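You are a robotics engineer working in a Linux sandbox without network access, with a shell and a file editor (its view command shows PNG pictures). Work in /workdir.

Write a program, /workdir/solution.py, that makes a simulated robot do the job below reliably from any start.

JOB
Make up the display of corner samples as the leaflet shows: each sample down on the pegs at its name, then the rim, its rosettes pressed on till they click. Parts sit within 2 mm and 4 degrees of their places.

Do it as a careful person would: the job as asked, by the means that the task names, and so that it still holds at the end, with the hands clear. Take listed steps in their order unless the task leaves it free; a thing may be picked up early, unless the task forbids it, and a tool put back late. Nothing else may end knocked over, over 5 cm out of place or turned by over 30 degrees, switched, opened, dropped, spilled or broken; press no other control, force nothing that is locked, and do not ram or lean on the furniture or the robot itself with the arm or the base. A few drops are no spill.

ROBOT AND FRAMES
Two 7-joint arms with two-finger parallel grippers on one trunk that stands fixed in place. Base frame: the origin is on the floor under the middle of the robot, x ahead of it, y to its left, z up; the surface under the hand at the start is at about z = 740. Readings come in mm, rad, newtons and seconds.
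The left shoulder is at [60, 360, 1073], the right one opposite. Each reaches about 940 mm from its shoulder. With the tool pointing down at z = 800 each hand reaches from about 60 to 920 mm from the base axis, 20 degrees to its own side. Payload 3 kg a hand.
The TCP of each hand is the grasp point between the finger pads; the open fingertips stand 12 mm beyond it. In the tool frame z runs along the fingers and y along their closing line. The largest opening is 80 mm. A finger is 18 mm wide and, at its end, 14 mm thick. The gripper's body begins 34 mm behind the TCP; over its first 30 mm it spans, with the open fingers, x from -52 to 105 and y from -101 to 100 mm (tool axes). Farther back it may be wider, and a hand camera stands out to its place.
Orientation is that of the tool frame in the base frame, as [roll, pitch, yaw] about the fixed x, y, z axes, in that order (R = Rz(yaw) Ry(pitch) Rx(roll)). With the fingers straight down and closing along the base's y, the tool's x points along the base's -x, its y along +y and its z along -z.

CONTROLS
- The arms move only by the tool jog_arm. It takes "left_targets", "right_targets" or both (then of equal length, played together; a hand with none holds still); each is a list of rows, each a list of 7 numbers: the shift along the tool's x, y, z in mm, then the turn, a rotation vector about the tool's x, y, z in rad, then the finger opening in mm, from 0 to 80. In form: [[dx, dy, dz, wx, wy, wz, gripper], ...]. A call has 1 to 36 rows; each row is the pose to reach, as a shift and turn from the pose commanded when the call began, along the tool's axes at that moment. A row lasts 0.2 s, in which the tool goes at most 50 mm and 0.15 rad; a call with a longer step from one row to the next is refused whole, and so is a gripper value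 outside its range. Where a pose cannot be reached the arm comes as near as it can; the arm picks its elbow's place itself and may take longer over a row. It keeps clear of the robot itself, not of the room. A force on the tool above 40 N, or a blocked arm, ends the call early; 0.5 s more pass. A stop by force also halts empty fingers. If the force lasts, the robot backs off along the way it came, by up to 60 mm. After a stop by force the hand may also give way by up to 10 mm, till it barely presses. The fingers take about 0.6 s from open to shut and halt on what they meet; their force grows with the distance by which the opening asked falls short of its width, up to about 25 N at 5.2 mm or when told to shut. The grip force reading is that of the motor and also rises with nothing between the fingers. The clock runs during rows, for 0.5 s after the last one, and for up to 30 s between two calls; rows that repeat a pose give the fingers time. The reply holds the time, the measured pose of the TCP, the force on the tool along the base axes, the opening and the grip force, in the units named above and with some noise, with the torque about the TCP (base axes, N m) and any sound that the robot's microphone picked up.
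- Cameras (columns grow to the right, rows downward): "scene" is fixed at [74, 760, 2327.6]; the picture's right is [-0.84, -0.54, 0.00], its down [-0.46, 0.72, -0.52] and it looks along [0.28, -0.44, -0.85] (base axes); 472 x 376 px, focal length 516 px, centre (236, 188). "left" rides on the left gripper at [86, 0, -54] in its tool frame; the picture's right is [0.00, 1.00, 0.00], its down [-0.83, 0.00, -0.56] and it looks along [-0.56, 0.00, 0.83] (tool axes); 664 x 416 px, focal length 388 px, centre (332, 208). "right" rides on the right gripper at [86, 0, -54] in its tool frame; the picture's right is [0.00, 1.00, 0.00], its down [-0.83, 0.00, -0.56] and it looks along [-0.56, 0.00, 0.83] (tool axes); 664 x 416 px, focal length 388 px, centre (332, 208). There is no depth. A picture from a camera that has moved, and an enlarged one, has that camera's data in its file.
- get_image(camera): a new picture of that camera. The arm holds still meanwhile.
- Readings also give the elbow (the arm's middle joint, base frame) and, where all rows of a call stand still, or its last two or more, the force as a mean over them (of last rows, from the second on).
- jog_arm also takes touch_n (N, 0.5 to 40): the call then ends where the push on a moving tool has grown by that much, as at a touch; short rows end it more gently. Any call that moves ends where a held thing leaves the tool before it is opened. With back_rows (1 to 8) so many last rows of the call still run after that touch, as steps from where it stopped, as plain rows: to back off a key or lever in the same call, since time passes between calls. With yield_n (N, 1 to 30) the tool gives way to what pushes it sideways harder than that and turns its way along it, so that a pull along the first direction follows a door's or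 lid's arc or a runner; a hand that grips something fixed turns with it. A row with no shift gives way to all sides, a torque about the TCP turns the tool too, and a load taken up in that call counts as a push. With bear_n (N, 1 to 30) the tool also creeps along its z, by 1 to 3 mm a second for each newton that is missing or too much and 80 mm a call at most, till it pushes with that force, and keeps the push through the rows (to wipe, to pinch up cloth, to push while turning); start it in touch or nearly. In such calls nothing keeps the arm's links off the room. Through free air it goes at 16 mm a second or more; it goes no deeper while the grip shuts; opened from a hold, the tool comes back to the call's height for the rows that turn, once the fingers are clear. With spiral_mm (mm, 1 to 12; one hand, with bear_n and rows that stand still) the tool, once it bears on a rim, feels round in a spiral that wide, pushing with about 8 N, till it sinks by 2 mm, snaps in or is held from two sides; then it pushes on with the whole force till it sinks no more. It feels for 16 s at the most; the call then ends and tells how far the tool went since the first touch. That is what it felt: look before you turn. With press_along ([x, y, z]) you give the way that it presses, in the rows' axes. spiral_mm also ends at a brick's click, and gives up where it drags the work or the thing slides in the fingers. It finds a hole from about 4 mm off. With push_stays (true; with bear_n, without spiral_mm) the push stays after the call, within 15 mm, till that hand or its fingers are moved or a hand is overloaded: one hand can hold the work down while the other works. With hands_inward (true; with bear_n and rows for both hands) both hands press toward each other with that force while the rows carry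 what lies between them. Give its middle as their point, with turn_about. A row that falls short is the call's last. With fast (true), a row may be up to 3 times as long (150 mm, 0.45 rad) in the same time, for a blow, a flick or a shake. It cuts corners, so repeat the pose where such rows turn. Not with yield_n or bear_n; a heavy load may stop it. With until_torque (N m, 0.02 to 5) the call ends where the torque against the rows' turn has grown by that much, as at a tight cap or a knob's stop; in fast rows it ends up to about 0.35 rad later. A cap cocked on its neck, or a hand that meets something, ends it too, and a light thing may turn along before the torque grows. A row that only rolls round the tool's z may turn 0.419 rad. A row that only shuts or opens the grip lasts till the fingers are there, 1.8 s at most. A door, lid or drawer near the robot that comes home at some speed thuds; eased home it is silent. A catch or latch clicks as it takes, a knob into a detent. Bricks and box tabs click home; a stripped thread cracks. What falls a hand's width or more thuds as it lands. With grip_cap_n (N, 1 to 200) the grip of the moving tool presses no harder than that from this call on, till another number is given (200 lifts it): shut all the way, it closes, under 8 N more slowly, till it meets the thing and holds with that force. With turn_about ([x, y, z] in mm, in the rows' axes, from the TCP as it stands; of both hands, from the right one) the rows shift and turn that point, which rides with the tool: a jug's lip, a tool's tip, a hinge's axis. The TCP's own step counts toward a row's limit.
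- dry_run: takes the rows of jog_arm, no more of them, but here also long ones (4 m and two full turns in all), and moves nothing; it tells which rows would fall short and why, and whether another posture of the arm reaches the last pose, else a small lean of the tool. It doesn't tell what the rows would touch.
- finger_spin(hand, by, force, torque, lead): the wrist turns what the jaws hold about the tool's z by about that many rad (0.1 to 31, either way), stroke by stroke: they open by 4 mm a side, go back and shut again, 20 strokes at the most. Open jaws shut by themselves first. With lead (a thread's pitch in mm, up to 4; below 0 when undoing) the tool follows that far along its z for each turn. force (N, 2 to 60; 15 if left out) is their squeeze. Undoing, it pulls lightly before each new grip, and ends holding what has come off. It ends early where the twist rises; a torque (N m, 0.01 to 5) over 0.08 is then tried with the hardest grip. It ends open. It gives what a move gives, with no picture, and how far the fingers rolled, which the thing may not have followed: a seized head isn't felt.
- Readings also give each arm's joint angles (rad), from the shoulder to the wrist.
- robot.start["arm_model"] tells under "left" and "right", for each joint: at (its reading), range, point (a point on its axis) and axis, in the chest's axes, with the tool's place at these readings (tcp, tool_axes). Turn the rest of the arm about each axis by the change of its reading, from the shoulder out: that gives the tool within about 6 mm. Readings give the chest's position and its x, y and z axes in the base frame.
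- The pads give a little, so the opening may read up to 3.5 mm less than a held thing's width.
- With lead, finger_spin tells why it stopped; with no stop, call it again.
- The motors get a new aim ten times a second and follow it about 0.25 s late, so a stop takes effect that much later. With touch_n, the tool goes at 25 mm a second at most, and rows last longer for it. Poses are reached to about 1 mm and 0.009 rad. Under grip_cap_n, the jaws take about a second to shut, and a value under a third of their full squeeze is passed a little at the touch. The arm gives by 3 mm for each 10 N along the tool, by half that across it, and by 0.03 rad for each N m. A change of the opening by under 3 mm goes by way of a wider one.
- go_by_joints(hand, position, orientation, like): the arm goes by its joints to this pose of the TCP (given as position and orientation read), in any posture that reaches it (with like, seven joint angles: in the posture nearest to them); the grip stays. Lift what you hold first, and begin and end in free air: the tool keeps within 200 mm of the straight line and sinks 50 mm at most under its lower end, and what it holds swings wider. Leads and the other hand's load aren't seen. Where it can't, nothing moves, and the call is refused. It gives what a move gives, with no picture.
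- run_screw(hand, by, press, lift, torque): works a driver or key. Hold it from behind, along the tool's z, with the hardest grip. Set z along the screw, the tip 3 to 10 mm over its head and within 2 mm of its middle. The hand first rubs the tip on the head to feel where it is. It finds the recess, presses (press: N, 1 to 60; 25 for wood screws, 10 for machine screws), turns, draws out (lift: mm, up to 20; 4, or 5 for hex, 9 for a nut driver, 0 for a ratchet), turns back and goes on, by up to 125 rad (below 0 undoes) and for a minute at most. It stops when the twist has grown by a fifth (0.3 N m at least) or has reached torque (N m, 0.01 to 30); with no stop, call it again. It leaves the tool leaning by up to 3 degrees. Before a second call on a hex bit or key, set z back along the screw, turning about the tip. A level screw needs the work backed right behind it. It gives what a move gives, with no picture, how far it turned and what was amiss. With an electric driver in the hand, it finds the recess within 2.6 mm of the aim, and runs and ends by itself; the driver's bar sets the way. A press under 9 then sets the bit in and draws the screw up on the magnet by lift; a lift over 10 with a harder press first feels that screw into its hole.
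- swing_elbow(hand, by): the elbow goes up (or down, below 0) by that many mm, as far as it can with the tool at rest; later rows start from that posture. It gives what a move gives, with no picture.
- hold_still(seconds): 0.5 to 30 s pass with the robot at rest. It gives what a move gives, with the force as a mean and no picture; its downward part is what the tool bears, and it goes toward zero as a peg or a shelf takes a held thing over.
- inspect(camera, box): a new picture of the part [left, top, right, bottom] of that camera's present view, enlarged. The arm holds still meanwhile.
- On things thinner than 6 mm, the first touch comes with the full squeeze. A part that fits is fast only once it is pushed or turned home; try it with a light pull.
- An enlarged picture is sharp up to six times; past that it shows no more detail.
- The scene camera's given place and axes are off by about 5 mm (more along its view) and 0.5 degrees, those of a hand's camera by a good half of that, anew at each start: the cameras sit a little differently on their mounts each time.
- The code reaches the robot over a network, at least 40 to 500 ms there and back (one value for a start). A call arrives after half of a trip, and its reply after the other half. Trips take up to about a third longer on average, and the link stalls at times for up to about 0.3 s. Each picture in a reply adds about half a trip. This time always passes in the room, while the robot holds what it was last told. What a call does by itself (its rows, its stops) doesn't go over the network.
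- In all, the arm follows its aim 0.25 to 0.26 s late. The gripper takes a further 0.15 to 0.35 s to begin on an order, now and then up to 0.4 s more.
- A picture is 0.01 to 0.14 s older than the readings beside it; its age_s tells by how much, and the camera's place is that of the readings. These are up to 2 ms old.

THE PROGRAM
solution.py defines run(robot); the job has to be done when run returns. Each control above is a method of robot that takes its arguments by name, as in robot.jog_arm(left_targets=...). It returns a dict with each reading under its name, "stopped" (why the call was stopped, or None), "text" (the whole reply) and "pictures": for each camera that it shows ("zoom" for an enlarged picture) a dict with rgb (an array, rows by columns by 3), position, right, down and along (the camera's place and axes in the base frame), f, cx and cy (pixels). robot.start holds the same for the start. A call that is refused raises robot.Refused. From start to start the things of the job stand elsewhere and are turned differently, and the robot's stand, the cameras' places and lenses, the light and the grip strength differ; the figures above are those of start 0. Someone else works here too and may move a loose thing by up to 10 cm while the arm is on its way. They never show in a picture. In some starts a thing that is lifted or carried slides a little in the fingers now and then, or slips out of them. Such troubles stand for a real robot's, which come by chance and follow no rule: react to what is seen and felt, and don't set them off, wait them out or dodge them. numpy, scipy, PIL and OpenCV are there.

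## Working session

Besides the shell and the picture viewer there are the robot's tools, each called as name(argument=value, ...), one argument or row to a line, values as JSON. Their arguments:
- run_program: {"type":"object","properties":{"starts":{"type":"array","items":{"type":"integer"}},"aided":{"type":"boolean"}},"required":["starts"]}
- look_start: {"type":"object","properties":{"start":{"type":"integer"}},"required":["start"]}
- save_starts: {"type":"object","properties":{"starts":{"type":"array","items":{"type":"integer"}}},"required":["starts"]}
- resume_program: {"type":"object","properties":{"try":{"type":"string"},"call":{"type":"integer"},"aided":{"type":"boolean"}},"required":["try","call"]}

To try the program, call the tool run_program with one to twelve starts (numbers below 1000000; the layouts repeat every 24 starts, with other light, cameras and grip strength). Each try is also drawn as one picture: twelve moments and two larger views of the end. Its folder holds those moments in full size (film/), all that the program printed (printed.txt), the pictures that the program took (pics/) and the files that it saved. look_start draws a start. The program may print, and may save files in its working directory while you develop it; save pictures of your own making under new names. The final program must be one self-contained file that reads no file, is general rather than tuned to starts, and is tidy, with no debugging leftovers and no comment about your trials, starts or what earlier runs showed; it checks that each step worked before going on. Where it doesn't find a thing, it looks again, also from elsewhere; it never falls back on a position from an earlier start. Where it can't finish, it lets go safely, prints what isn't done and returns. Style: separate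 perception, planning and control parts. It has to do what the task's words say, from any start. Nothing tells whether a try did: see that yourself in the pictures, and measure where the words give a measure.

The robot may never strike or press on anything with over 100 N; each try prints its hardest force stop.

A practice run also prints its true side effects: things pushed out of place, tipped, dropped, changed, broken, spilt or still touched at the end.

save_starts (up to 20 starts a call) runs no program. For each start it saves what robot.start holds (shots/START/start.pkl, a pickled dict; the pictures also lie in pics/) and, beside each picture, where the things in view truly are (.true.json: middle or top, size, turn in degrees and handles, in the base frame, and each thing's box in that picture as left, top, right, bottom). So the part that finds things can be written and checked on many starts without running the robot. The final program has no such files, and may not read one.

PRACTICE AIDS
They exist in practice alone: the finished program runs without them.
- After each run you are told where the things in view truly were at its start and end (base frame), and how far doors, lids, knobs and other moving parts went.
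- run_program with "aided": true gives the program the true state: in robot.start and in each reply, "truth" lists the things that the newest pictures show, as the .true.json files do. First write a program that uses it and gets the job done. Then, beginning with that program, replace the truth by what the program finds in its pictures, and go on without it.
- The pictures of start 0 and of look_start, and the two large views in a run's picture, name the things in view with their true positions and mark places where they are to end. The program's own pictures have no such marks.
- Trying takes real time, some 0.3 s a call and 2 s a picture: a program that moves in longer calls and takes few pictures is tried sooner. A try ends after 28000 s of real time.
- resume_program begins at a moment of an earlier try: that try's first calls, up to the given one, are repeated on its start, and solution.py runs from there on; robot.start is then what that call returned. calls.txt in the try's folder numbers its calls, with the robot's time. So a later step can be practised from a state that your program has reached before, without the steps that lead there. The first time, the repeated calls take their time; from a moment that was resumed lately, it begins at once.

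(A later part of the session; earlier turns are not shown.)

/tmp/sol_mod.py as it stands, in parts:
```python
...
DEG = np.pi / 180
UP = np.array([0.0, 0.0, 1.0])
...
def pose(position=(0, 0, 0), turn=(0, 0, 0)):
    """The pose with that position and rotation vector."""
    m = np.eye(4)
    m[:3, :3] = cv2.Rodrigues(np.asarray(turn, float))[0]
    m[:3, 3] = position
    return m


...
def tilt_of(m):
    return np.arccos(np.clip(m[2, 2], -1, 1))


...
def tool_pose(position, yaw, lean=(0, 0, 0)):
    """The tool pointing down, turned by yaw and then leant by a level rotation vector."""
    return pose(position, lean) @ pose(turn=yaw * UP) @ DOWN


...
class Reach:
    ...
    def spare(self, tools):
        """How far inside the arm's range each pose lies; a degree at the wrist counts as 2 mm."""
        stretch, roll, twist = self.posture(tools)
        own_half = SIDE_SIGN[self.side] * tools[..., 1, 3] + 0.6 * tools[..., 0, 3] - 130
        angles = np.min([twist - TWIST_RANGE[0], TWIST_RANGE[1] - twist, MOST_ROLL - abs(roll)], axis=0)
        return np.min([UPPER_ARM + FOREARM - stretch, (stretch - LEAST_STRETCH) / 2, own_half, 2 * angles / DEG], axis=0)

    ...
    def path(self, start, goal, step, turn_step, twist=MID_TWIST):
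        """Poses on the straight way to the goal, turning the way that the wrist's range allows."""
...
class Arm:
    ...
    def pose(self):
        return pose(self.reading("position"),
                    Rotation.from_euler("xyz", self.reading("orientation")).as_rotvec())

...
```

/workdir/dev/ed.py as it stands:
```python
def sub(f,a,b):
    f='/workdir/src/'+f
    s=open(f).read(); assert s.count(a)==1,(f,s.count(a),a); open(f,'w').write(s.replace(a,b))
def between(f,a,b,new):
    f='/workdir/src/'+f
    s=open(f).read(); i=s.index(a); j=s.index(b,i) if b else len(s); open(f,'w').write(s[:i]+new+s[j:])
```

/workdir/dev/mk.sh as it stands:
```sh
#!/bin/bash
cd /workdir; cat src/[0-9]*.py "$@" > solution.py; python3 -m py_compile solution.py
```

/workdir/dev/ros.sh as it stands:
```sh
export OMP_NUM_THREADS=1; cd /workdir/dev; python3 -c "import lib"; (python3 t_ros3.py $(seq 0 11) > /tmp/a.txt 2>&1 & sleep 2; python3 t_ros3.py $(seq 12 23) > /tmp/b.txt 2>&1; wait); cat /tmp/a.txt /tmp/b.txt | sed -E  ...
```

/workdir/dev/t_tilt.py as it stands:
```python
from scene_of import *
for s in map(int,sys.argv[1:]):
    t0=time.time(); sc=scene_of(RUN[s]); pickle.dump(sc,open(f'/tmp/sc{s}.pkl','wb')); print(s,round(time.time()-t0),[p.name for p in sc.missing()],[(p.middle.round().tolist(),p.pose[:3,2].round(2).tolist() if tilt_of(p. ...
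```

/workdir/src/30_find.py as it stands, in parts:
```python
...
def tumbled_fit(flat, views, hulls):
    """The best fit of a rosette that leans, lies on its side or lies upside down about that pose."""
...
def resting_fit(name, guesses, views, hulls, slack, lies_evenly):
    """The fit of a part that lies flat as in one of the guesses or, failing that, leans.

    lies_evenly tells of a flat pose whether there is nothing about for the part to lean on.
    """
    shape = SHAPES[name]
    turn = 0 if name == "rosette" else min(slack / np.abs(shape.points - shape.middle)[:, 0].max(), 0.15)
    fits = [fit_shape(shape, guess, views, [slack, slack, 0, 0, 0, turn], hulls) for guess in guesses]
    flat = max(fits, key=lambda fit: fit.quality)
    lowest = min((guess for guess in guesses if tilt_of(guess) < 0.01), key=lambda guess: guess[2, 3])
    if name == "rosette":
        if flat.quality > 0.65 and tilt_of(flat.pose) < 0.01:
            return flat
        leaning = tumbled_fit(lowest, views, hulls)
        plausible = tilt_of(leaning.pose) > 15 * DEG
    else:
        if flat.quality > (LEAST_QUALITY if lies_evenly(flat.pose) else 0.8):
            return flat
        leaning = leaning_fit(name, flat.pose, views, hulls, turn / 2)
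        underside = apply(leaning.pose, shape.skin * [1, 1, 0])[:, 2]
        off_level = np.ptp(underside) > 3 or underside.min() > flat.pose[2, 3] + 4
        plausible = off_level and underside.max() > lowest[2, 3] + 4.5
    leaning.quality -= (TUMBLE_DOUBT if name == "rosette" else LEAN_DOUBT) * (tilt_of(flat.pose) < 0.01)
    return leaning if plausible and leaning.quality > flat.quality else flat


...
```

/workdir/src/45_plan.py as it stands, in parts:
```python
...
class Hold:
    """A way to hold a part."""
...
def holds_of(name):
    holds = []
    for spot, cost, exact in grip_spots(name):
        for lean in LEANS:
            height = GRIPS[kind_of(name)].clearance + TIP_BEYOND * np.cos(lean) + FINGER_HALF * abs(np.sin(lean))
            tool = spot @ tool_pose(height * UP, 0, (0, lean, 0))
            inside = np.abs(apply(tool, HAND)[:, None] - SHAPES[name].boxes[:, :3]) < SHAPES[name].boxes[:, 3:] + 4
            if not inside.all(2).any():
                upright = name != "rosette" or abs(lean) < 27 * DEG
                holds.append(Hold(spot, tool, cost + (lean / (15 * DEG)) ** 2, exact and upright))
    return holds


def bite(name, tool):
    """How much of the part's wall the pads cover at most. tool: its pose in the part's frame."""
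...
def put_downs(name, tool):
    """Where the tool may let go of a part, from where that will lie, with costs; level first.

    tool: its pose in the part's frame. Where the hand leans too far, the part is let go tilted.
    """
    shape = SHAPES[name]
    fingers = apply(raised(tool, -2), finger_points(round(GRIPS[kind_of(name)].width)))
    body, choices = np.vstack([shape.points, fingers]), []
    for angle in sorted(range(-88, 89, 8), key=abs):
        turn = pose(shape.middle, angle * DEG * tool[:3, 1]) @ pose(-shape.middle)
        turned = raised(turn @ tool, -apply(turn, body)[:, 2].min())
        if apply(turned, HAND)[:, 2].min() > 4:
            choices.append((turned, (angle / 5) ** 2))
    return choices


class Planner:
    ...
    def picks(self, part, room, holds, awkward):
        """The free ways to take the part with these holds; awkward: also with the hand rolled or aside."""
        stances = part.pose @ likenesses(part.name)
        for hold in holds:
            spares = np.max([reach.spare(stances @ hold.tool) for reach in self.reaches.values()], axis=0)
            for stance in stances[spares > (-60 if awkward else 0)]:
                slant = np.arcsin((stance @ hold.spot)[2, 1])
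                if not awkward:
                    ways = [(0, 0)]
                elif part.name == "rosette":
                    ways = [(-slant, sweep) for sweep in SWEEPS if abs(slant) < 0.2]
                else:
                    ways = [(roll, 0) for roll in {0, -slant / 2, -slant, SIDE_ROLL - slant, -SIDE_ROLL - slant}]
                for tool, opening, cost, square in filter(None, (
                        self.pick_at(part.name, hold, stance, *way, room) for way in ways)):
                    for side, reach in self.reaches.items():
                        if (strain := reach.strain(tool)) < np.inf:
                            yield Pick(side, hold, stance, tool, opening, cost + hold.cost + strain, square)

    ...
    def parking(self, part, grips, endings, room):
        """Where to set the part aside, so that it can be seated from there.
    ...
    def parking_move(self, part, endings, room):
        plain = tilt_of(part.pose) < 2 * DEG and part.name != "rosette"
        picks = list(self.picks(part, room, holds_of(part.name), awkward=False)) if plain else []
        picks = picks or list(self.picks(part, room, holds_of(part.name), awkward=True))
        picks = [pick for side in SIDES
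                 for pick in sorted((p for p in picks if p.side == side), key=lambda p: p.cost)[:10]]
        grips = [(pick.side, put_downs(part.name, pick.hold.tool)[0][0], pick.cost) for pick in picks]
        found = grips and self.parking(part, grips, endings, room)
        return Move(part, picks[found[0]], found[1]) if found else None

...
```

View /workdir/view/m.png

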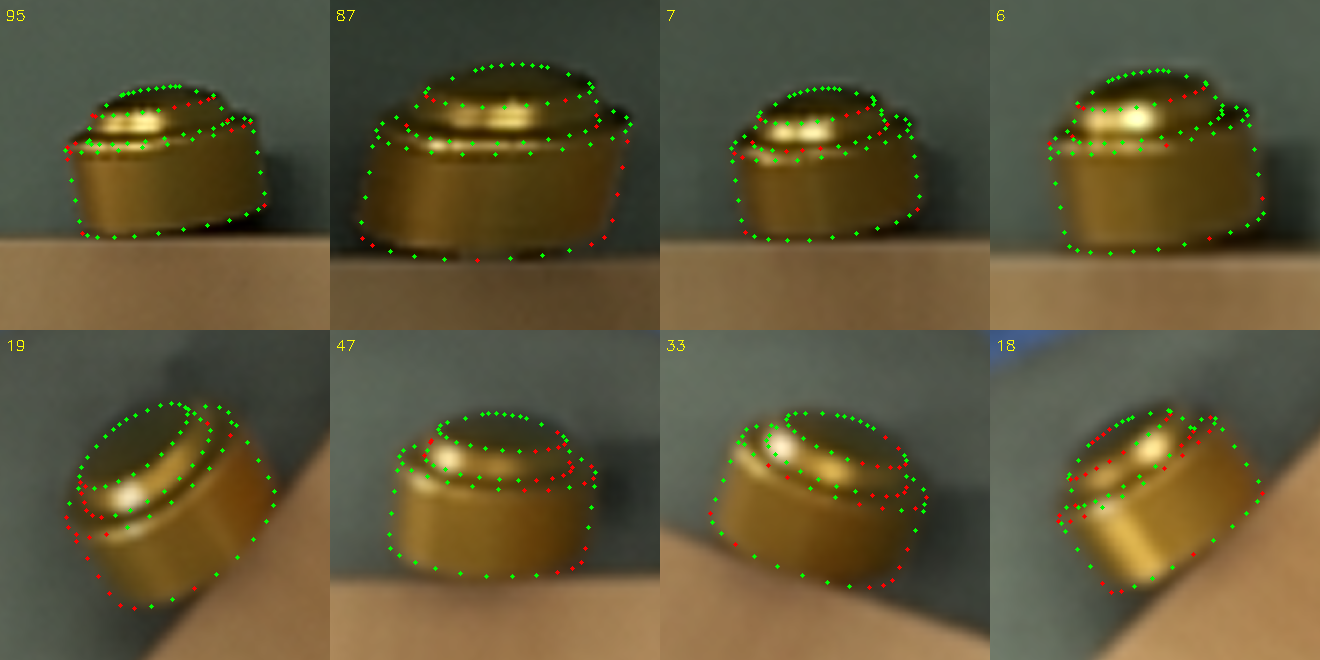

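```bash
cd /workdir/dev; cat > /tmp/e.py <<'E'
import sys; sys.path.insert(0,'/workdir/dev')
from ed import *
sub('30_find.py','''        leaning = tumbled_fit(lowest, views, hulls)
''','''        leaning = max((tumbled_fit(guess, views, hulls) for guess in level), key=lambda fit: fit.quality)
''')
sub('30_find.py','''    lowest = min((guess for guess in guesses if tilt_of(guess) < 0.01), key=lambda guess: guess[2, 3])
''','''    level = [guess for guess in guesses if tilt_of(guess) < 0.01]
''')
sub('30_find.py','underside.max() > lowest[2, 3] + 4.5','underside.max() > min(guess[2, 3] for guess in level) + 4.5')
sub('45_plan.py','''exact and upright))
''','''exact and upright))
    if name == "rosette":       # one that has tumbled is met from the side, or even from below
        holds += [Hold(np.eye(4), tool_pose(5 * UP, 0, (0, lean * DEG, 0)) @ pose(-depth * UP), 8 + abs(lean) / 8, False)
                  for lean in (*range(-35, -70, -10), *range(57, 170, 8)) for depth in (5, 8)]
''')
sub('45_plan.py','range(-88, 89, 8)','range(-112, 113, 8)')
sub('45_plan.py','''        grips = [(pick.side, put_downs(part.name, pick.hold.tool)[0][0], pick.cost) for pick in picks]
        found = grips and self.parking(part, grips, endings, room)
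''','''        picks = [pick for pick in picks if put_downs(part.name, pick.hold.tool)]
        grips = [(pick.side, put_downs(part.name, pick.hold.tool)[0][0], pick.cost) for pick in picks]
        found = grips and self.parking(part, grips, endings, room)
''')
sub('45_plan.py','''        for hold in holds:
            spares = np.max([reach.spare(stances @ hold.tool) for reach in self.reaches.values()], axis=0)
            for stance in stances[spares > (-60 if awkward else 0)]:''','''        for hold in holds:
            tools = stances @ hold.tool
            spares = np.max([reach.spare(tools) for reach in self.reaches.values()], axis=0)
            for stance in stances[(spares > (-60 if awkward else 0)) & (tools[:, 2, 2] < -0.5)]:''')
E
python3 /tmp/e.py; export OMP_NUM_THREADS=1;  python3 -c "import lib"; (python3 t_tilt.py 1 3 8 9 10 11 >/tmp/a.txt 2>&1 & sleep 2; python3 t_tilt.py 12 13 14 15 17 23 > /tmp/b.txt 2>&1; wait); cat /tmp/a.txt /tmp/b.txt | sed -E 's/\.0([],])/\1/g; s/, 0\)/)/g'; python3 t_scene.py 22 2>&1 | tail -1 | cut -c1-300
```

```text
1 54 [] [([880, -313, 746]), ([851, 169, 746]), ([922, -391, 746]), ([836, 375, 751], [0.8, -0.07, 0.6])]
3 49 [] [([815, 261, 757]), ([889, -309, 746]), ([909, 192, 746]), ([890, -365, 746])]
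8 50 [] [([815, 298, 756]), ([905, -304, 745]), ([808, 205, 756]), ([904, -439, 745])]
9 49 [] [([811, 265, 756]), ([860, -305, 756]), ([876, -391, 749], [0.57, 0.07, 0.82]), ([854, 181, 745])]
10 44 [] [([807, 107, 757]), ([814, 201, 757]), ([921, -375, 746]), ([910, -416, 746])]
11 44 [] [([915, 174, 746]), ([886, -387, 746]), ([928, -324, 746]), ([813, 249, 757])]
12 53 [] [([862, -372, 757]), ([900, -462, 746]), ([875, 120, 746]), ([816, 230, 746])]
13 50 [] [([815, 217, 757]), ([895, -378, 746]), ([815, 311, 757]), ([857, -275, 757])]
14 51 [] [([813, 283, 757]), ([823, 190, 757]), ([830, -302, 757]), ([910, -428, 746])]
15 49 [] [([891, 187, 745]), ([814, 263, 756]), ([880, -375, 745]), ([880, -314, 745])]
17 45 [] [([850, 284, 746]), ([821, 356, 757]), ([879, -210, 746]), ([907, -296, 746])]
23 44 [] [([818, 355, 756]), ([830, -292, 756]), ([859, -227, 756]), ([812, 262, 756])]
AttributeError: 'Scene' object has no attribute 'walls'. Did you mean: 'cells'?
```

```bash
cd /workdir/dev; sed -i "s/,'wall',\[(round(r,3).*for r,w in sc.walls\]//; s/+\" worst %.1f\"%max(p.cost for p in sc.known())//" t_scene.py; export OMP_NUM_THREADS=1; python3 t_scene.py 22 2>&1 | tail -1 | cut -c1-300; python3 t_ros3.py 1 9 22| sed -E 's/ +/ /g'; grep -E "MOVE rosette" ../runs/022_start12/trace.txt | sed -E 's/ +/ /g' | cut -c1-70; ./mk.sh dev/dbg.py
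```

```text
22 1 40 1 leaf [214.04  13.46] 0.2 ros[810 379 751] ros[ 889 -223  740] ros[ 864 -360  747]t43 ros[892 291 740]
1 6 0 [836. 375.] a0 b4.7 t53 c15 l2 y177 o37 sw-0 r0.0 s6 ->None | [ 880. -313.] a-3 b3.7 t0 c25 l37 y-160 o49 sw12 r0.0 s13 ->None
9 4 0 [ 876. -391.] a0 b5.1 t35 c12 l12 y-174 o37 sw0 r0.0 s12 ->None
22 4 0 [ 869. -360.] a0 b4.7 t44 c15 l7 y176 o38 sw1 r0.0 s7 ->None
[481] MOVE rosette right [ 862.2 -372. 751.1] y0.0 t0.0 spot [0. 0.] l
[503] MOVE rosette right [ 900.3 -462. 740.1] y-0.0 t0.0 spot [0. 0.] 
[543] MOVE rosette left [808.9 229.8 751.1] y-0.0 t0.0 spot [0. 0.] le
[563] MOVE rosette left [875.1 121. 740.1] y-0.0 t0.0 spot [0. 0.] lea
```

run_program(
  starts=[1,9,11,22],
)

```text
start 1: the program ran to its end; ended at 1477 s after 842 calls; force stops 0; side effects: none; picture: runs/026_start1/film.png
truly, at the start (base frame, mm): gold corner sample middle [569.0, 235.0, 761.0], turned 135.0 degrees; black corner sample middle [679.0, -346.0, 760.0], turned 135.0 degrees; red corner sample middle [706.0, 234.0, 761.0], turned 135.0 degrees; white corner sample middle [770.0, -346.0, 761.0], turned 135.0 degrees; green corner sample middle [543.0, -346.0, 760.0], turned 135.0 degrees; brown corner sample middle [660.0, 235.0, 761.0], turned 135.0 degrees; blue corner sample middle [634.0, -346.0, 761.0], turned 135.0 degrees; silver corner sample middle [524.0, 235.0, 761.0], turned 135.0 degrees; orange corner sample middle [588.0, -346.0, 760.0], turned 135.0 degrees; purple corner sample middle [751.0, 234.0, 761.0], turned 135.0 degrees; beige corner sample middle [725.0, -346.0, 760.0], turned 135.0 degrees; pink corner sample middle [615.0, 235.0, 761.0], turned 135.0 degrees; short rim rail middle [662.0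, 330.0, 758.0], turned 0.0 degrees; long rim rail middle [680.0, -441.0, 758.0], turned 0.0 degrees; short rim rail middle [609.0, 427.0, 755.0], turned -156.0 degrees; long rim rail middle [680.0, -489.0, 758.0], turned 0.0 degrees
truly, at the end (base frame, mm): gold corner sample middle [718.0, 23.0, 764.0], turned -135.0 degrees; black corner sample middle [718.0, -23.0, 763.0], turned -135.0 degrees; red corner sample middle [718.0, -69.0, 764.0], turned -135.0 degrees; white corner sample middle [717.0, -114.0, 764.0], turned -135.0 degrees; green corner sample middle [718.0, -160.0, 763.0], turned -135.0 degrees; brown corner sample middle [718.0, -205.0, 764.0], turned -135.0 degrees; blue corner sample middle [587.0, 22.0, 764.0], turned -135.0 degrees; silver corner sample middle [587.0, -23.0, 764.0], turned -135.0 degrees; orange corner sample middle [587.0, -69.0, 763.0], turned -135.0 degrees; purple corner sample middle [587.0, -114.0, 764.0], turned -135.0 degrees; beige corner sample middle [587.0, -160.0, 763.0], turned -135.0 degrees; pink corner sample middle [588.0, -205.0, 764.0], turned -135.0 degrees; short rim rail middle [652.0, 105.0, 761.0], turned 0.0 degrees; long rim rail middle [511.0, -67.0, 761.0], turned 90.0 degrees; short rim rail middle [652.0, -238.0, 761.0], turned -180.0 degrees; long rim rail middle [793.0, -66.0, 761.0], turned 90.0 degrees
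Setback: the black sample slipped out of the fingers.
Setback: the white sample is not where it was.
Setback: a long rail does not sit in its place.
Setback: a long rail does not sit in its place.
The display is made up.

start 9: the program ran to its end; ended at 1794 s after 966 calls; force stops 0; side effects: none; picture: runs/026_start9/film.png
truly, at the start (base frame, mm): gold corner sample middle [567.0, 226.0, 761.0], turned 133.0 degrees; black corner sample middle [679.0, -346.0, 760.0], turned 135.0 degrees; red corner sample middle [704.0, 222.0, 761.0], turned 133.0 degrees; white corner sample middle [770.0, -346.0, 761.0], turned 135.0 degrees; green corner sample middle [542.0, -346.0, 760.0], turned 135.0 degrees; brown corner sample middle [658.0, 223.0, 761.0], turned 133.0 degrees; blue corner sample middle [633.0, -346.0, 761.0], turned 135.0 degrees; silver corner sample middle [522.0, 228.0, 761.0], turned 133.0 degrees; orange corner sample middle [588.0, -346.0, 760.0], turned 135.0 degrees; purple corner sample middle [749.0, 220.0, 761.0], turned 133.0 degrees; beige corner sample middle [724.0, -346.0, 760.0], turned 135.0 degrees; pink corner sample middle [613.0, 225.0, 761.0], turned 133.0 degrees; short rim rail middle [662.0, 318.0, 758.0], turned -2.0 degrees; long rim rail middle [680.0, -441.0, 758.0], turned 0.0 degrees; short rim rail middle [664.0, 366.0, 758.0], turned -2.0 degrees; long rim rail middle [669.0, -567.0, 747.0], turned -6.0 degrees
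truly, at the end (base frame, mm): gold corner sample middle [721.0, 23.0, 764.0], turned -135.0 degrees; black corner sample middle [721.0, -22.0, 763.0], turned -135.0 degrees; red corner sample middle [721.0, -68.0, 764.0], turned -135.0 degrees; white corner sample middle [720.0, -113.0, 764.0], turned -135.0 degrees; green corner sample middle [721.0, -160.0, 763.0], turned -135.0 degrees; brown corner sample middle [721.0, -204.0, 764.0], turned -135.0 degrees; blue corner sample middle [590.0, 22.0, 764.0], turned -135.0 degrees; silver corner sample middle [590.0, -23.0, 764.0], turned -135.0 degrees; orange corner sample middle [589.0, -68.0, 763.0], turned -135.0 degrees; purple corner sample middle [590.0, -114.0, 764.0], turned -135.0 degrees; beige corner sample middle [590.0, -159.0, 763.0], turned -135.0 degrees; pink corner sample middle [589.0, -205.0, 764.0], turned -135.0 degrees; short rim rail middle [656.0, 105.0, 761.0], turned -180.0 degrees; long rim rail middle [515.0, -66.0, 761.0], turned 90.0 degrees; short rim rail middle [655.0, -237.0, 761.0], turned -180.0 degrees; long rim rail middle [797.0, -66.0, 765.0], turned -90.0 degrees
Setback: the walnut sample is not where it was.
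Setback: a long rail does not sit in its place.
Setback: a long rail does not sit in its place.
Setback: a long rail does not go onto its place.
Setback: a long rail does not go onto its place.
Setback: a long rail does not go onto its place.
Setback: a long rail does not go onto its place.
Setback: a long rail does not go onto its place.
Setback: a long rail does not go onto its place.
Setback: a long rail does not go onto its place.
Setback: a long rail does not sit in its place.
Stopped: a long rail could not be seated.
Not done: a long rail, a long rail, a rosette, a rosette, a rosette, a rosette.

start 11: the program ran to its end; ended at 2622 s after 962 calls; force stops 0; side effects: none; picture: runs/026_start11/film.png
truly, at the start (base frame, mm): gold corner sample middle [569.0, 214.0, 761.0], turned 132.0 degrees; black corner sample middle [679.0, -346.0, 760.0], turned 135.0 degrees; red corner sample middle [706.0, 207.0, 761.0], turned 132.0 degrees; white corner sample middle [770.0, -346.0, 761.0], turned 135.0 degrees; green corner sample middle [542.0, -346.0, 760.0], turned 135.0 degrees; brown corner sample middle [660.0, 210.0, 761.0], turned 132.0 degrees; blue corner sample middle [633.0, -346.0, 761.0], turned 135.0 degrees; silver corner sample middle [524.0, 217.0, 761.0], turned 132.0 degrees; orange corner sample middle [588.0, -346.0, 760.0], turned 135.0 degrees; purple corner sample middle [751.0, 205.0, 761.0], turned 132.0 degrees; beige corner sample middle [724.0, -346.0, 760.0], turned 135.0 degrees; pink corner sample middle [615.0, 212.0, 761.0], turned 132.0 degrees; short rim rail middle [666.0, 304.0, 758.0], turned -3.0 degrees; long rim rail middle [680.0, -441.0, 758.0], turned 0.0 degrees; short rim rail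 middle [669.0, 352.0, 758.0], turned -3.0 degrees; long rim rail middle [643.0, -565.0, 747.0], turned 164.0 degrees
truly, at the end (base frame, mm): gold corner sample middle [720.0, 23.0, 764.0], turned -135.0 degrees; black corner sample middle [720.0, -23.0, 763.0], turned -135.0 degrees; red corner sample middle [720.0, -68.0, 764.0], turned -135.0 degrees; white corner sample middle [720.0, -114.0, 764.0], turned -135.0 degrees; green corner sample middle [720.0, -159.0, 763.0], turned -135.0 degrees; brown corner sample middle [720.0, -205.0, 764.0], turned -135.0 degrees; blue corner sample middle [589.0, 23.0, 764.0], turned -135.0 degrees; silver corner sample middle [589.0, -23.0, 764.0], turned -135.0 degrees; orange corner sample middle [590.0, -68.0, 763.0], turned -135.0 degrees; purple corner sample middle [589.0, -113.0, 764.0], turned -135.0 degrees; beige corner sample middle [590.0, -159.0, 763.0], turned -135.0 degrees; pink corner sample middle [589.0, -205.0, 764.0], turned -135.0 degrees; short rim rail middle [655.0, 105.0, 761.0], turned 180.0 degrees; long rim rail middle [514.0, -66.0, 761.0], turned 90.0 degrees; short rim rail middle [655.0, -237.0, 761.0], turned 180.0 degrees; long rim rail middle [796.0, -66.0, 761.0], turned -90.0 degrees
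Setback: the place of a rosette stays unclear.
Setback: the place of a rosette stays unclear.
Setback: the place of a rosette stays unclear.
Setback: the place of a rosette stays unclear.
Setback: the place of a rosette stays unclear.
Setback: the place of a rosette stays unclear.
Setback: the place of a rosette stays unclear.
Setback: the place of a rosette stays unclear.
Setback: the place of a rosette stays unclear.
Setback: the place of a rosette stays unclear.
Stopped: a rosette could not be seated.
Not done: a rosette, a rosette.

start 22: the program ran to its end; ended at 1436 s after 791 calls; force stops 0; side effects: none; picture: runs/026_start22/film.png
truly, at the start (base frame, mm): gold corner sample middle [572.0, 316.0, 761.0], turned 139.0 degrees; black corner sample middle [677.0, -263.0, 760.0], turned 134.0 degrees; red corner sample middle [708.0, 325.0, 761.0], turned 139.0 degrees; white corner sample middle [768.0, -266.0, 761.0], turned 134.0 degrees; green corner sample middle [540.0, -260.0, 760.0], turned 134.0 degrees; brown corner sample middle [662.0, 322.0, 761.0], turned 139.0 degrees; blue corner sample middle [631.0, -262.0, 761.0], turned 134.0 degrees; silver corner sample middle [526.0, 313.0, 761.0], turned 139.0 degrees; orange corner sample middle [586.0, -261.0, 760.0], turned 134.0 degrees; purple corner sample middle [753.0, 328.0, 761.0], turned 139.0 degrees; beige corner sample middle [722.0, -264.0, 760.0], turned 134.0 degrees; pink corner sample middle [617.0, 319.0, 761.0], turned 139.0 degrees; short rim rail middle [657.0, 417.0, 758.0], turned 4.0 degrees; long rim rail middle [527.0, -366.0, 758.0], turned 177.0 degrees; short rim rail middle [653.0, 525.0, 747.0], turned 1.0 degrees; long rim rail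 middle [569.0, -446.0, 747.0], turned 0.0 degrees
truly, at the end (base frame, mm): gold corner sample middle [719.0, 122.0, 764.0], turned -135.0 degrees; black corner sample middle [720.0, 77.0, 763.0], turned -135.0 degrees; red corner sample middle [719.0, 32.0, 764.0], turned -135.0 degrees; white corner sample middle [719.0, -14.0, 764.0], turned -135.0 degrees; green corner sample middle [719.0, -59.0, 763.0], turned -135.0 degrees; brown corner sample middle [720.0, -105.0, 764.0], turned -135.0 degrees; blue corner sample middle [588.0, 122.0, 764.0], turned -135.0 degrees; silver corner sample middle [588.0, 76.0, 764.0], turned -135.0 degrees; orange corner sample middle [589.0, 31.0, 763.0], turned -135.0 degrees; purple corner sample middle [589.0, -15.0, 764.0], turned -135.0 degrees; beige corner sample middle [589.0, -60.0, 763.0], turned -135.0 degrees; pink corner sample middle [589.0, -105.0, 764.0], turned -135.0 degrees; short rim rail middle [654.0, -138.0, 761.0], turned 0.0 degrees; long rim rail middle [795.0, 34.0, 761.0], turned 90.0 degrees; short rim rail middle [653.0, 204.0, 761.0], turned 0.0 degrees; long rim rail middle [513.0, 33.0, 761.0], turned 90.0 degrees
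Setback: a long rail does not sit in its place.
Setback: a long rail does not sit in its place.
Setback: a rosette has turned in the fingers.
The display is made up.
```

```bash
cd /workdir; ls; ls runs | tail -12; wc -l src/*; cat dev/tr.sh dev/mv.sh dev/mk.sh
```

```text
__pycache__
dev
pics
runs
shots
solution.py
src
start0
view
022_start9
023_start13
023_start14
023_start15
023_start17
023_start23
024_start11
025_start11
026_start1
026_start11
026_start22
026_start9
   106 src/00_head.py
   269 src/10_kit.py
   258 src/20_fit.py
   135 src/25_board.py
   183 src/30_find.py
   344 src/35_scene.py
   150 src/40_reach.py
   422 src/45_plan.py
   111 src/50_arm.py
   457 src/60_job.py
  2435 total
#!/bin/bash
# tr.sh run from to : compact trace
awk -v a=$2 -v b=$3 '{n=substr($1,2)+0} n>=a&&n<=b' /workdir/runs/$1/trace.txt | sed -E 's/ +/ /g; s/\[ /[/g; s/; the commanded pose is now the measured one//; s/np.float64//g; s/array//g; s/-0\.( |\])/0\1/g; s/ t0.0//g' | cut -c1-${4:-200}
#!/bin/bash
# mv.sh run from to : compact moves
awk -v a=$2 -v b=$3 '$1>=a&&$1<=b' /workdir/runs/$1/moves.txt | sed -E 's/; the commanded pose[^(]*\(/ (/; s/stopped in row/row/; s/\((left|right) hand\): the force on the tool//; s/, \[[-0-9., ]{30,}\]//; s/jog_arm/jog/; s/go_by_joints/gj/; s/None //; s/,//g; s/as much as was asked//' | cut -c1-150
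#!/bin/bash
cd /workdir; cat src/[0-9]*.py "$@" > solution.py; python3 -m py_compile solution.py
```

```bash
cd /workdir; cat src/60_job.py
```

```text
# ======================================================================================
# Control: the job
# ======================================================================================

TABLE_Z = 740.0
HOVER = 42.0              # how far above a grip or a seat the hand stops for a last look
CARRY_HEIGHT = 58.0       # of a part's underside over the table
# Where each camera looks, in the board's frame with y toward its own side:
# (x, y, distance, yaw, pitch), angles in degrees.
CALIBRATION_LOOKS = ((0, 110, 430, 0, 15), (-15, 45, 210, 45, 0), (-15, 45, 250, -90, 22), (-50, 45, 190, -150, 0))
SURVEY_LOOKS = ((-255, 150, 400, 0, 20), (-15, 380, 400, 0, 20), (195, 330, 330, 0, 0))
SEARCH_SPOTS = ((-260, 110), (-260, 400), (-60, 420), (90, 420), (230, 350), (60, 110), (-90, 110))
REVIEW_SPOTS = ((-75, -95), (75, -95), (75, 95), (-75, 95))

# How far a part may have moved between the pads, in the gripped spot's frame: as a rule, and at worst.
PLAY_IN_HAND = {"sample": ([2, 1, 2, 0.005, 0.05, 0.02], [10, 1, 7, 0.1, 0.35, 0.04]),
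                "short": ([0, 1, 3, 0.005, 0.04, 0.01], [0, 2, 6, 0.3, 0.2, 0.02]),
                "long": ([0, 1, 3, 0.005, 0.04, 0.01], [0, 2, 6, 0.3, 0.2, 0.02]),
                "rosette": ([2, 1, 0, 0, 0, 0], [5, 1, 4, 0, 0.3, 0])}
# How far above its seat a part first meets its pegs or posts, and from where on it may be let go.
PIN_HEIGHT = {"sample": PEG_HEIGHT, "short": POST_HEIGHT, "long": POST_HEIGHT, "rosette": POST_HEIGHT - RAIL_HEIGHT}
ON_ITS_PINS = {"sample": 3.0, "short": 19.5, "long": 13.0}


class Setback(Exception):
    """A step went wrong. The job can go on after a new look, near the point if one is given."""

    def __init__(self, what, point=None):
        super().__init__(what)
        self.point = point


class Stop(Exception):
    """The job can't go on."""


class Job:
    def __init__(self, robot):
        self.link = Link(robot)
        self.arms = {side: Arm(self.link, side) for side in SIDES}
        self.active = None        # the arm that is not at rest
        self.scene = self.planner = None

    # ---- moving about

    def rest(self, arm):
        home = tool_pose((400, 380 * SIDE_SIGN[arm.side], 1060), 0)
        if self.planner:
            self.travel(arm, home)
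        else:
            arm.swing(home)
        self.active = None

    def use(self, side):
        """Gives that arm, with the other one out of its way."""
        if self.active not in (None, side):
            self.rest(self.arms[self.active])
        self.active = side
        return self.arms[side]

    def check_load(self, arm):
        if arm.load and arm.gap < GRIPS[kind_of(arm.load.part.name)].width - 5:
            part, where = arm.load.part, arm.pose @ arm.load.where
            part.pose = arm.load = None
            raise Setback(f"{title(part)} slipped out of the fingers", apply(where, part.shape.middle))

    def check_move(self, arm, reply):
        """Makes sure that nothing was met or lost on a move."""
        self.check_load(arm)
        if reply["stopped"]:
            raise Setback(f"the {arm.side} arm was stopped: {reply['stopped']}")

    def lift(self, arm, height):
        self.check_move(arm, arm.move(raised(arm.pose, height), step=10, rest=2))

    def travel(self, arm, goal, opening=None):
        """Goes to the goal by a free route."""
        legs = self.planner.route(arm.side, arm.pose, goal, max(arm.gap, opening or 0), arm.load)
        if legs is None:
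            raise Setback(f"the {arm.side} arm finds no free way")
        for end, swing in legs:
            shift, turn = arm.miss(end)
            if shift > 2 or turn > 0.02:
                self.check_move(arm, arm.swing(end) if swing else arm.move(end, step=14, rest=3))
        if opening is not None and opening != arm.opening:
            arm.set_fingers(opening)

    def settle(self, arm, target, points, tolerance):
        """Brings the tool to a pose close by, so that these points on it are within the tolerance."""
        miss = arm.align(target, points, tolerance)
        self.check_load(arm)
        if miss > 3:
            raise Setback(f"the {arm.side} arm can't take up its pose")

    # ---- looking

    def look_at(self, point, distance, yaw=0.0, side=None):
        """A view of the point, by the given arm if it can, else by either. None if neither can."""
        nearest = sorted(SIDES, key=lambda s: (s != side, abs(self.arms[s].reach.shoulder[1] - point[1])))
        for side in nearest:
            tool = self.planner.lookout(side, self.arms[side].camera.mount, point, distance, yaw, 15 * DEG)
            if tool is not None:
                self.travel(self.use(side), tool)
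                return self.arms[side].look()
        return None

    def study(self, part, side=None, yaw=0.0):
        """Two close views of a part: of a rail's ends, or from two sides."""
        looks = [(part.middle, yaw + turn * DEG) for turn in (50, -50)]
        if part.name in RAIL_LENGTH:
            looks = [(end, yaw) for end in apply(part.pose, press_points(part.name))]
            looks.sort(key=lambda look: np.linalg.norm(look[0] - self.arms[side or "right"].pose[:3, 3]))
        return list(filter(None, (self.look_at(point, 200, yaw, side) for point, yaw in looks)))

    def glance(self, arm, board, x, y, distance, yaw, pitch):
        """A view from high up, for use before the scene is known."""
        sign = SIDE_SIGN[arm.side]
        arm.swing(look_pose(arm.camera.mount, apply(board, (x, sign * y, 0)), distance,
                            yaw_of(board) + sign * yaw * DEG, pitch * DEG))
        self.link.call("hold_still", seconds=0.5)
        return arm.look()

    def locate_board(self):
        arm = self.use("right")
        for x, y in ((660, 110), (660, 300), (520, 50), (760, 0)):
            view = self.glance(arm, pose(TABLE_Z * UP), x, y, 430, 0, 15)
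            fit = find_board([view], TABLE_Z + BOARD_THICKNESS)
            if fit.quality > 0.45 and fit.seen > 1000:
                return fit.pose
        raise Stop("the display board is not to be seen")

    def survey(self):
        """Calibrates the cameras on the board, and finds everything on the table."""
        self.rest(self.arms["left"])
        board, close, wide = self.locate_board(), [], []
        for side in reversed(SIDES):
            arm, pairs = self.use(side), []
            for look in CALIBRATION_LOOKS:
                close.append(self.glance(arm, board, *look))
                self.link.call("hold_still", seconds=0.5)
                pairs.append((arm.pose, close[-1].stated))
            stated = camera_from(pairs)
            arm.camera.mount, arm.camera.shift = stated.mount, stated.shift
            wide += [close[-len(pairs)]] + [self.glance(arm, board, *look) for look in SURVEY_LOOKS]
        self.rest(arm)
        for view in close:
            view.update()
        self.scene = Scene(calibrate(close, board))
        for view in wide:
            view.update()
        self.scene.find_surroundings(wide)
        self.scene.update(wide)
        self.planner = Planner(self.scene, {side: arm.reach for side, arm in self.arms.items()})

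    def find_missing(self, near=None):
        """Looks round the point and then, while a part is missing, over the table from several sides."""
        scene = self.scene
        if near is not None:
            point = np.r_[near[:2], scene.table]
            scene.update(list(filter(None, (self.look_at(point, 310, yaw * DEG) for yaw in (-40, 40)))))
        for yaw in (-50, 50, 0):
            for side in sorted(SIDES, key=lambda side: -self.missing_toward(side)):
                if scene.missing():
                    sign = SIDE_SIGN[side]
                    points = apply(scene.board, [(x, sign * y, 0) for x, y in SEARCH_SPOTS])
                    scene.update(list(filter(None, (self.look_at(p, 300, sign * yaw * DEG, side) for p in points))))

    def missing_toward(self, side):
        """How many fewer parts are known on that side of the board than on the other."""
        return -sum(np.sign(part.middle[1] - self.scene.board[1, 3]) for part in self.scene.known()) * SIDE_SIGN[side]

    # ---- taking a part up

    def measure(self, part, views, slack):
        point = part.middle
        if not self.scene.refit(part, views, slack):
            raise Setback(f"{title(part)} is not where it was", point)
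        self.scene.read_floor(views)

    def approach(self, wanted):
        """Brings a hand over the next part to be moved, measuring it on the way. Gives the move."""
        studied, doubtful, views = None, None, []
        for _ in range(8):
            move = self.planner.next_move(wanted)
            part = move.part if move else wanted
            plain = move and part is not doubtful and part.name in SLOTS and tilt_of(part.pose) < 0.02
            if part is not studied and not plain:
                views = self.study(part, move.pick.side, tool_yaw(move.pick.tool)) if move else self.study(part)
                self.measure(part, views, 7.0)
                studied = part
                continue
            if move is None:
                raise Setback(f"there is no way to take {title(part)}", part.middle)
            arm, pick, before = self.use(move.pick.side), move.pick, part.pose
            self.travel(arm, raised(pick.tool, HOVER), pick.opening)
            view = arm.look()
            if not self.scene.check(part, part.pose, [view]):
                if part is not studied:
                    doubtful = part
                    continue
                self.measure(part, [view], 10.0)
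                views = views if part.name in RAIL_LENGTH and tilt_of(before) > 0.02 else []
            self.measure(part, [view, *views] if part is studied else [view], 3.0)
            if pick.follow(part, before):
                return move
            studied, doubtful = None, part
        raise Setback(f"the place of {title(part)} stays unclear", part.middle)

    def take(self, arm, move):
        part, pick = move.part, move.pick
        self.settle(arm, raised(pick.tool, 24), [(0, 0, 0)], 0.6 if pick.cost > 4 else 1.2)
        arm.lower(arm.pose[2, 3] - pick.tool[2, 3], touch=5)
        if arm.miss(pick.tool)[0] > 3:
            self.planner.failed.append(pick.tool)
            raise Setback(f"the hand met something beside {title(part)}", part.middle)
        arm.set_fingers(0)
        if not -5 < arm.gap - GRIPS[kind_of(part.name)].width < 7:
            self.planner.failed.append(pick.tool)
            arm.set_fingers(pick.opening)
            raise Setback(f"the fingers missed {title(part)}", part.middle)
        where = inverse(arm.pose) @ pick.stance
        arm.load = Load(part, pick.hold, centred_between_pads(where, pick.hold))
        self.lift(arm, self.scene.table + CARRY_HEIGHT - part.pose[2, 3])

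    def fit_in_hand(self, arm, view):
        """Measures how the part sits between the pads. Tells whether it was seen well."""
        part, hold, where = arm.load.part, arm.load.hold, arm.load.where
        if part.name == "rosette":
            column, row = view.project(apply(view.tool @ where, part.shape.middle))
            left, top = np.clip((column - 110, row - 69), 0, view.size - (220, 138)).astype(int).tolist()
            view = arm.look([left, top, left + 220, top + 138])
        guess = view.tool @ where
        frame = guess @ hold.spot @ pose(10 * UP)
        fits = [fit_shape(part.shape, guess, [view], spread, frame=frame) for spread in PLAY_IN_HAND[kind_of(part.name)]]
        fit = fits[0] if fits[0].quality > fits[1].quality - 0.08 else fits[1]
        if fit.quality < LEAST_QUALITY:
            return False
        arm.load.where = inverse(view.tool) @ fit.pose
        return True

    # ---- putting it down

    def let_go(self, arm, where):
        """Opens the fingers as far as there is room, and lifts them clear of the part."""
        part, gap = arm.load.part, round(arm.gap)
        room = Room(self.scene, [part])
        opening = next((gap + play for play in (14, 9) if room.hand_fits(raised(arm.pose, 2), gap + play, 1)), gap + 5)
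        part.pose, arm.load = where, None
        arm.ease()
        arm.set_fingers(opening)
        self.lift(arm, self.scene.table + CARRY_HEIGHT - min(where[2, 3], self.scene.board[2, 3]))

    def put_down_pose(self, arm, target):
        tool = self.planner.put_down(arm.side, arm.load, target)
        if tool is None:
            raise Setback(f"{title(arm.load.part)} can't be set aside there")
        return tool

    def set_aside(self, arm, target):
        part = arm.load.part
        self.travel(arm, raised(self.put_down_pose(arm, target), CARRY_HEIGHT))
        self.fit_in_hand(arm, arm.look())
        tool = self.put_down_pose(arm, target)
        self.check_move(arm, arm.move(raised(tool, 24), step=12, rest=2))
        arm.lower(arm.pose[2, 3] - tool[2, 3] + 1, touch=4)
        self.check_load(arm)
        where = arm.pose @ arm.load.where
        if arm.pose[2, 3] - tool[2, 3] > 9:
            self.scene.mark_taken(part.shape, where)
            raise Setback(f"something lies where {title(part)} was to be set aside")
        self.let_go(arm, flat_pose(*where[:2, 3], self.scene.table, yaw_of(where)))

    def lower(self, arm, move):
        """Lowers the held part onto its pegs or posts. Gives how far above its seat it stops."""
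        part = move.part
        self.travel(arm, raised(move.target @ inverse(arm.load.where), HOVER))
        view = arm.look()
        if not self.fit_in_hand(arm, view):
            raise Setback(f"{title(part)} sits askew in the fingers")
        held = world_hulls(part.shape, view.tool @ arm.load.where)
        move.target = self.scene.follow_board([view], apply(move.target, part.shape.middle), held) @ move.target
        tool = move.target @ inverse(arm.load.where)
        if np.linalg.norm(turn_of(inverse(tool) @ move.target @ move.pick.hold.tool)) > 8 * DEG:
            raise Setback(f"{title(part)} has turned in the fingers")
        early = move.target[2, 3] - self.scene.seat(part.name, move.place)[2, 3]
        self.settle(arm, raised(tool, PIN_HEIGHT[kind_of(part.name)] + 4 - early),
                    apply(arm.load.where, holes_of(part.name)), 0.55)
        arm.lower(arm.pose[2, 3] - tool[2, 3] + (early < 2), touch=5)
        self.check_load(arm)
        return arm.pose[2, 3] - tool[2, 3] + early

    def snap_on(self, arm, height):
        """Presses the held rosette, which is that far above its seat, home. Tells whether it has clicked."""
        arm.move(raised(arm.pose, -height - 7), step=1, touch_n=24)
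        self.check_load(arm)
        return "snap" in self.link.heard

    def seat(self, arm, move):
        part = move.part
        for _ in range(4):
            self.link.heard = ""
            height = self.lower(arm, move)
            if self.snap_on(arm, height) if part.name == "rosette" else height < ON_ITS_PINS[kind_of(part.name)]:
                self.let_go(arm, self.scene.seat(part.name, move.place))
                if part.name in RAIL_LENGTH or not self.sits(part, move.place, [arm.look()]):
                    self.secure(part, move.place)
                return
            self.lift(arm, 24)
        raise Setback(f"{title(part)} does not go onto its place")

    def press(self, point, force):
        """Presses on the point with the shut fingertips. Gives how much too high they stop."""
        found = self.planner.press_pose(point)
        if found is None:
            return 0.0
        arm, tool = self.use(found[0]), found[1]
        self.travel(arm, raised(tool, HOVER), opening=0)
        self.settle(arm, raised(tool, 24), [(0, 0, TIP_BEYOND)], 1.0)
        arm.lower(arm.pose[2, 3] - tool[2, 3] + Arm.GIVE * force, touch=force)
        height = arm.pose[2, 3] - tool[2, 3]
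        self.lift(arm, HOVER - height)
        return height

    def sits(self, part, place, views):
        """Whether the views show the part down in that place. If so, it is noted as seated."""
        seat = self.scene.seat(part.name, place)
        fit = views and self.scene.check(part, seat, views)
        corners = np.vstack([box_corners(b) for b in part.shape.boxes])
        if not fit or fit.quality < LEAST_QUALITY or np.linalg.norm(
                apply(fit.pose, corners) - apply(seat, corners), axis=1).max() > 1.8:
            return False
        part.pose, part.place = seat, place
        return True

    def secure(self, part, place):
        """Makes sure that the part is down in its place, and presses it down if it may hang on the way."""
        for pressing in (part.name in RAIL_LENGTH, True):
            part.pose = self.scene.seat(part.name, place)
            points = apply(part.pose, press_points(part.name)) if pressing else []
            heights = [self.press(point, 25 if part.name == "rosette" else 10) for point in points]
            views = self.study(part, self.active, tool_yaw(self.arms[self.active].pose))
            self.scene.follow_board(views, part.middle, world_hulls(part.shape, part.pose))
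            if max(heights, default=0) < 2 and self.sits(part, place, views):
                return
            middle = part.middle
            self.measure(part, views, 7.0)
            if np.linalg.norm((part.middle - middle)[:2]) > 5:
                break
        raise Setback(f"{title(part)} does not sit in its place")

    # ---- the whole job

    def recover(self, setback):
        """Empties the hands, and brings the picture of the scene up to date."""
        if self.active:
            arm = self.arms[self.active]
            if arm.pose[2, 3] < self.scene.table + 70:
                self.lift(arm, self.scene.table + 75 - arm.pose[2, 3])
            self.check_load(arm)
            if arm.load:
                arm.load.part.pose = arm.pose @ arm.load.where
                target = self.planner.refuge(arm.side, arm.load)
                if target is None:
                    raise Setback(f"there is no room to put {title(arm.load.part)} down")
                self.set_aside(arm, target)
            elif arm.opening < 20:
                arm.set_fingers(40)
        if setback.point is not None:
            self.find_missing(setback.point)

    def install(self, name):
        """Seats a part of that name, first setting aside what is in the way."""
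        loose = [part for part in self.scene.parts if part.name == name and part.place is None]
        setback, setbacks = None, 0
        for _ in range(24):
            try:
                if setback:
                    self.recover(setback)
                    setback = None
                if all(part.pose is None for part in loose):
                    self.find_missing()
                part = min(loose, key=self.planner.difficulty) if loose[1:] else loose[0]
                if part.pose is None:
                    raise Stop(f"{title(part)} is not to be found")
                move = self.approach(part)
                arm = self.arms[move.pick.side]
                self.take(arm, move)
                if move.place is None:
                    self.set_aside(arm, move.target)
                else:
                    self.seat(arm, move)
                    return
            except Setback as trouble:
                print(f"Setback: {trouble}.")
                trouble.point = trouble.point if trouble.point is not None or not setback else setback.point
                setback, setbacks = trouble, setbacks + 1
                if setbacks > 9:
                    break
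        raise Stop(f"{title(loose[0])} could not be seated")

    def review(self):
        """Looks the board over. A part that is no longer down in its place counts as loose again."""
        scene = self.scene
        points = apply(scene.board, [(x, y, 0) for x, y in REVIEW_SPOTS])
        views = list(filter(None, (self.look_at(point, 270) for point in points)))
        scene.follow_board(views, scene.board[:3, 3])
        for part in scene.parts:
            place, part.place = part.place, None
            if place is not None and not self.sits(part, place, best_views(part.shape, part.pose, views)):
                try:
                    self.secure(part, place)
                except Setback as trouble:
                    print(f"Setback: {trouble}.")
                    self.recover(trouble)

    def make_up(self, parts):
        """Seats these parts in their order, till a look over the board shows all of them down."""
        for _ in range(3):
            for part in parts:
                while part.place is None:
                    self.install(part.name)
            self.review()
            if all(part.place is not None for part in parts):
                return
        raise Stop("parts keep coming loose")

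    def work(self):
        self.survey()
        self.make_up([part for part in self.scene.parts if part.name in SLOTS])
        self.make_up(self.scene.parts)

    def finish(self):
        """Lets go safely and takes the hands away."""
        if self.planner is None or self.active is None:
            return
        arm = self.arms[self.active]
        for _ in range(3):
            try:
                self.recover(Setback("the end"))
                return self.rest(arm)
            except Setback as trouble:
                print(f"Setback: {trouble}.")
        if arm.load:
            arm.move(raised(arm.pose, self.scene.table - arm.pose[2, 3]), step=4, touch_n=4)
            arm.set_fingers(arm.gap + 14)
        arm.move(raised(arm.pose, 100), step=10, touch_n=15)


def run(robot):
    job = Job(robot)
    try:
        job.work()
    except (Stop, Setback, robot.Refused) as trouble:
        print(f"Stopped: {trouble}.")
    job.finish()
    undone = [title(part) for part in job.scene.parts if part.place is None] if job.scene else ["all of it"]
    print("Not done: " + ", ".join(undone) + "." if undone else "The display is made up.")
```

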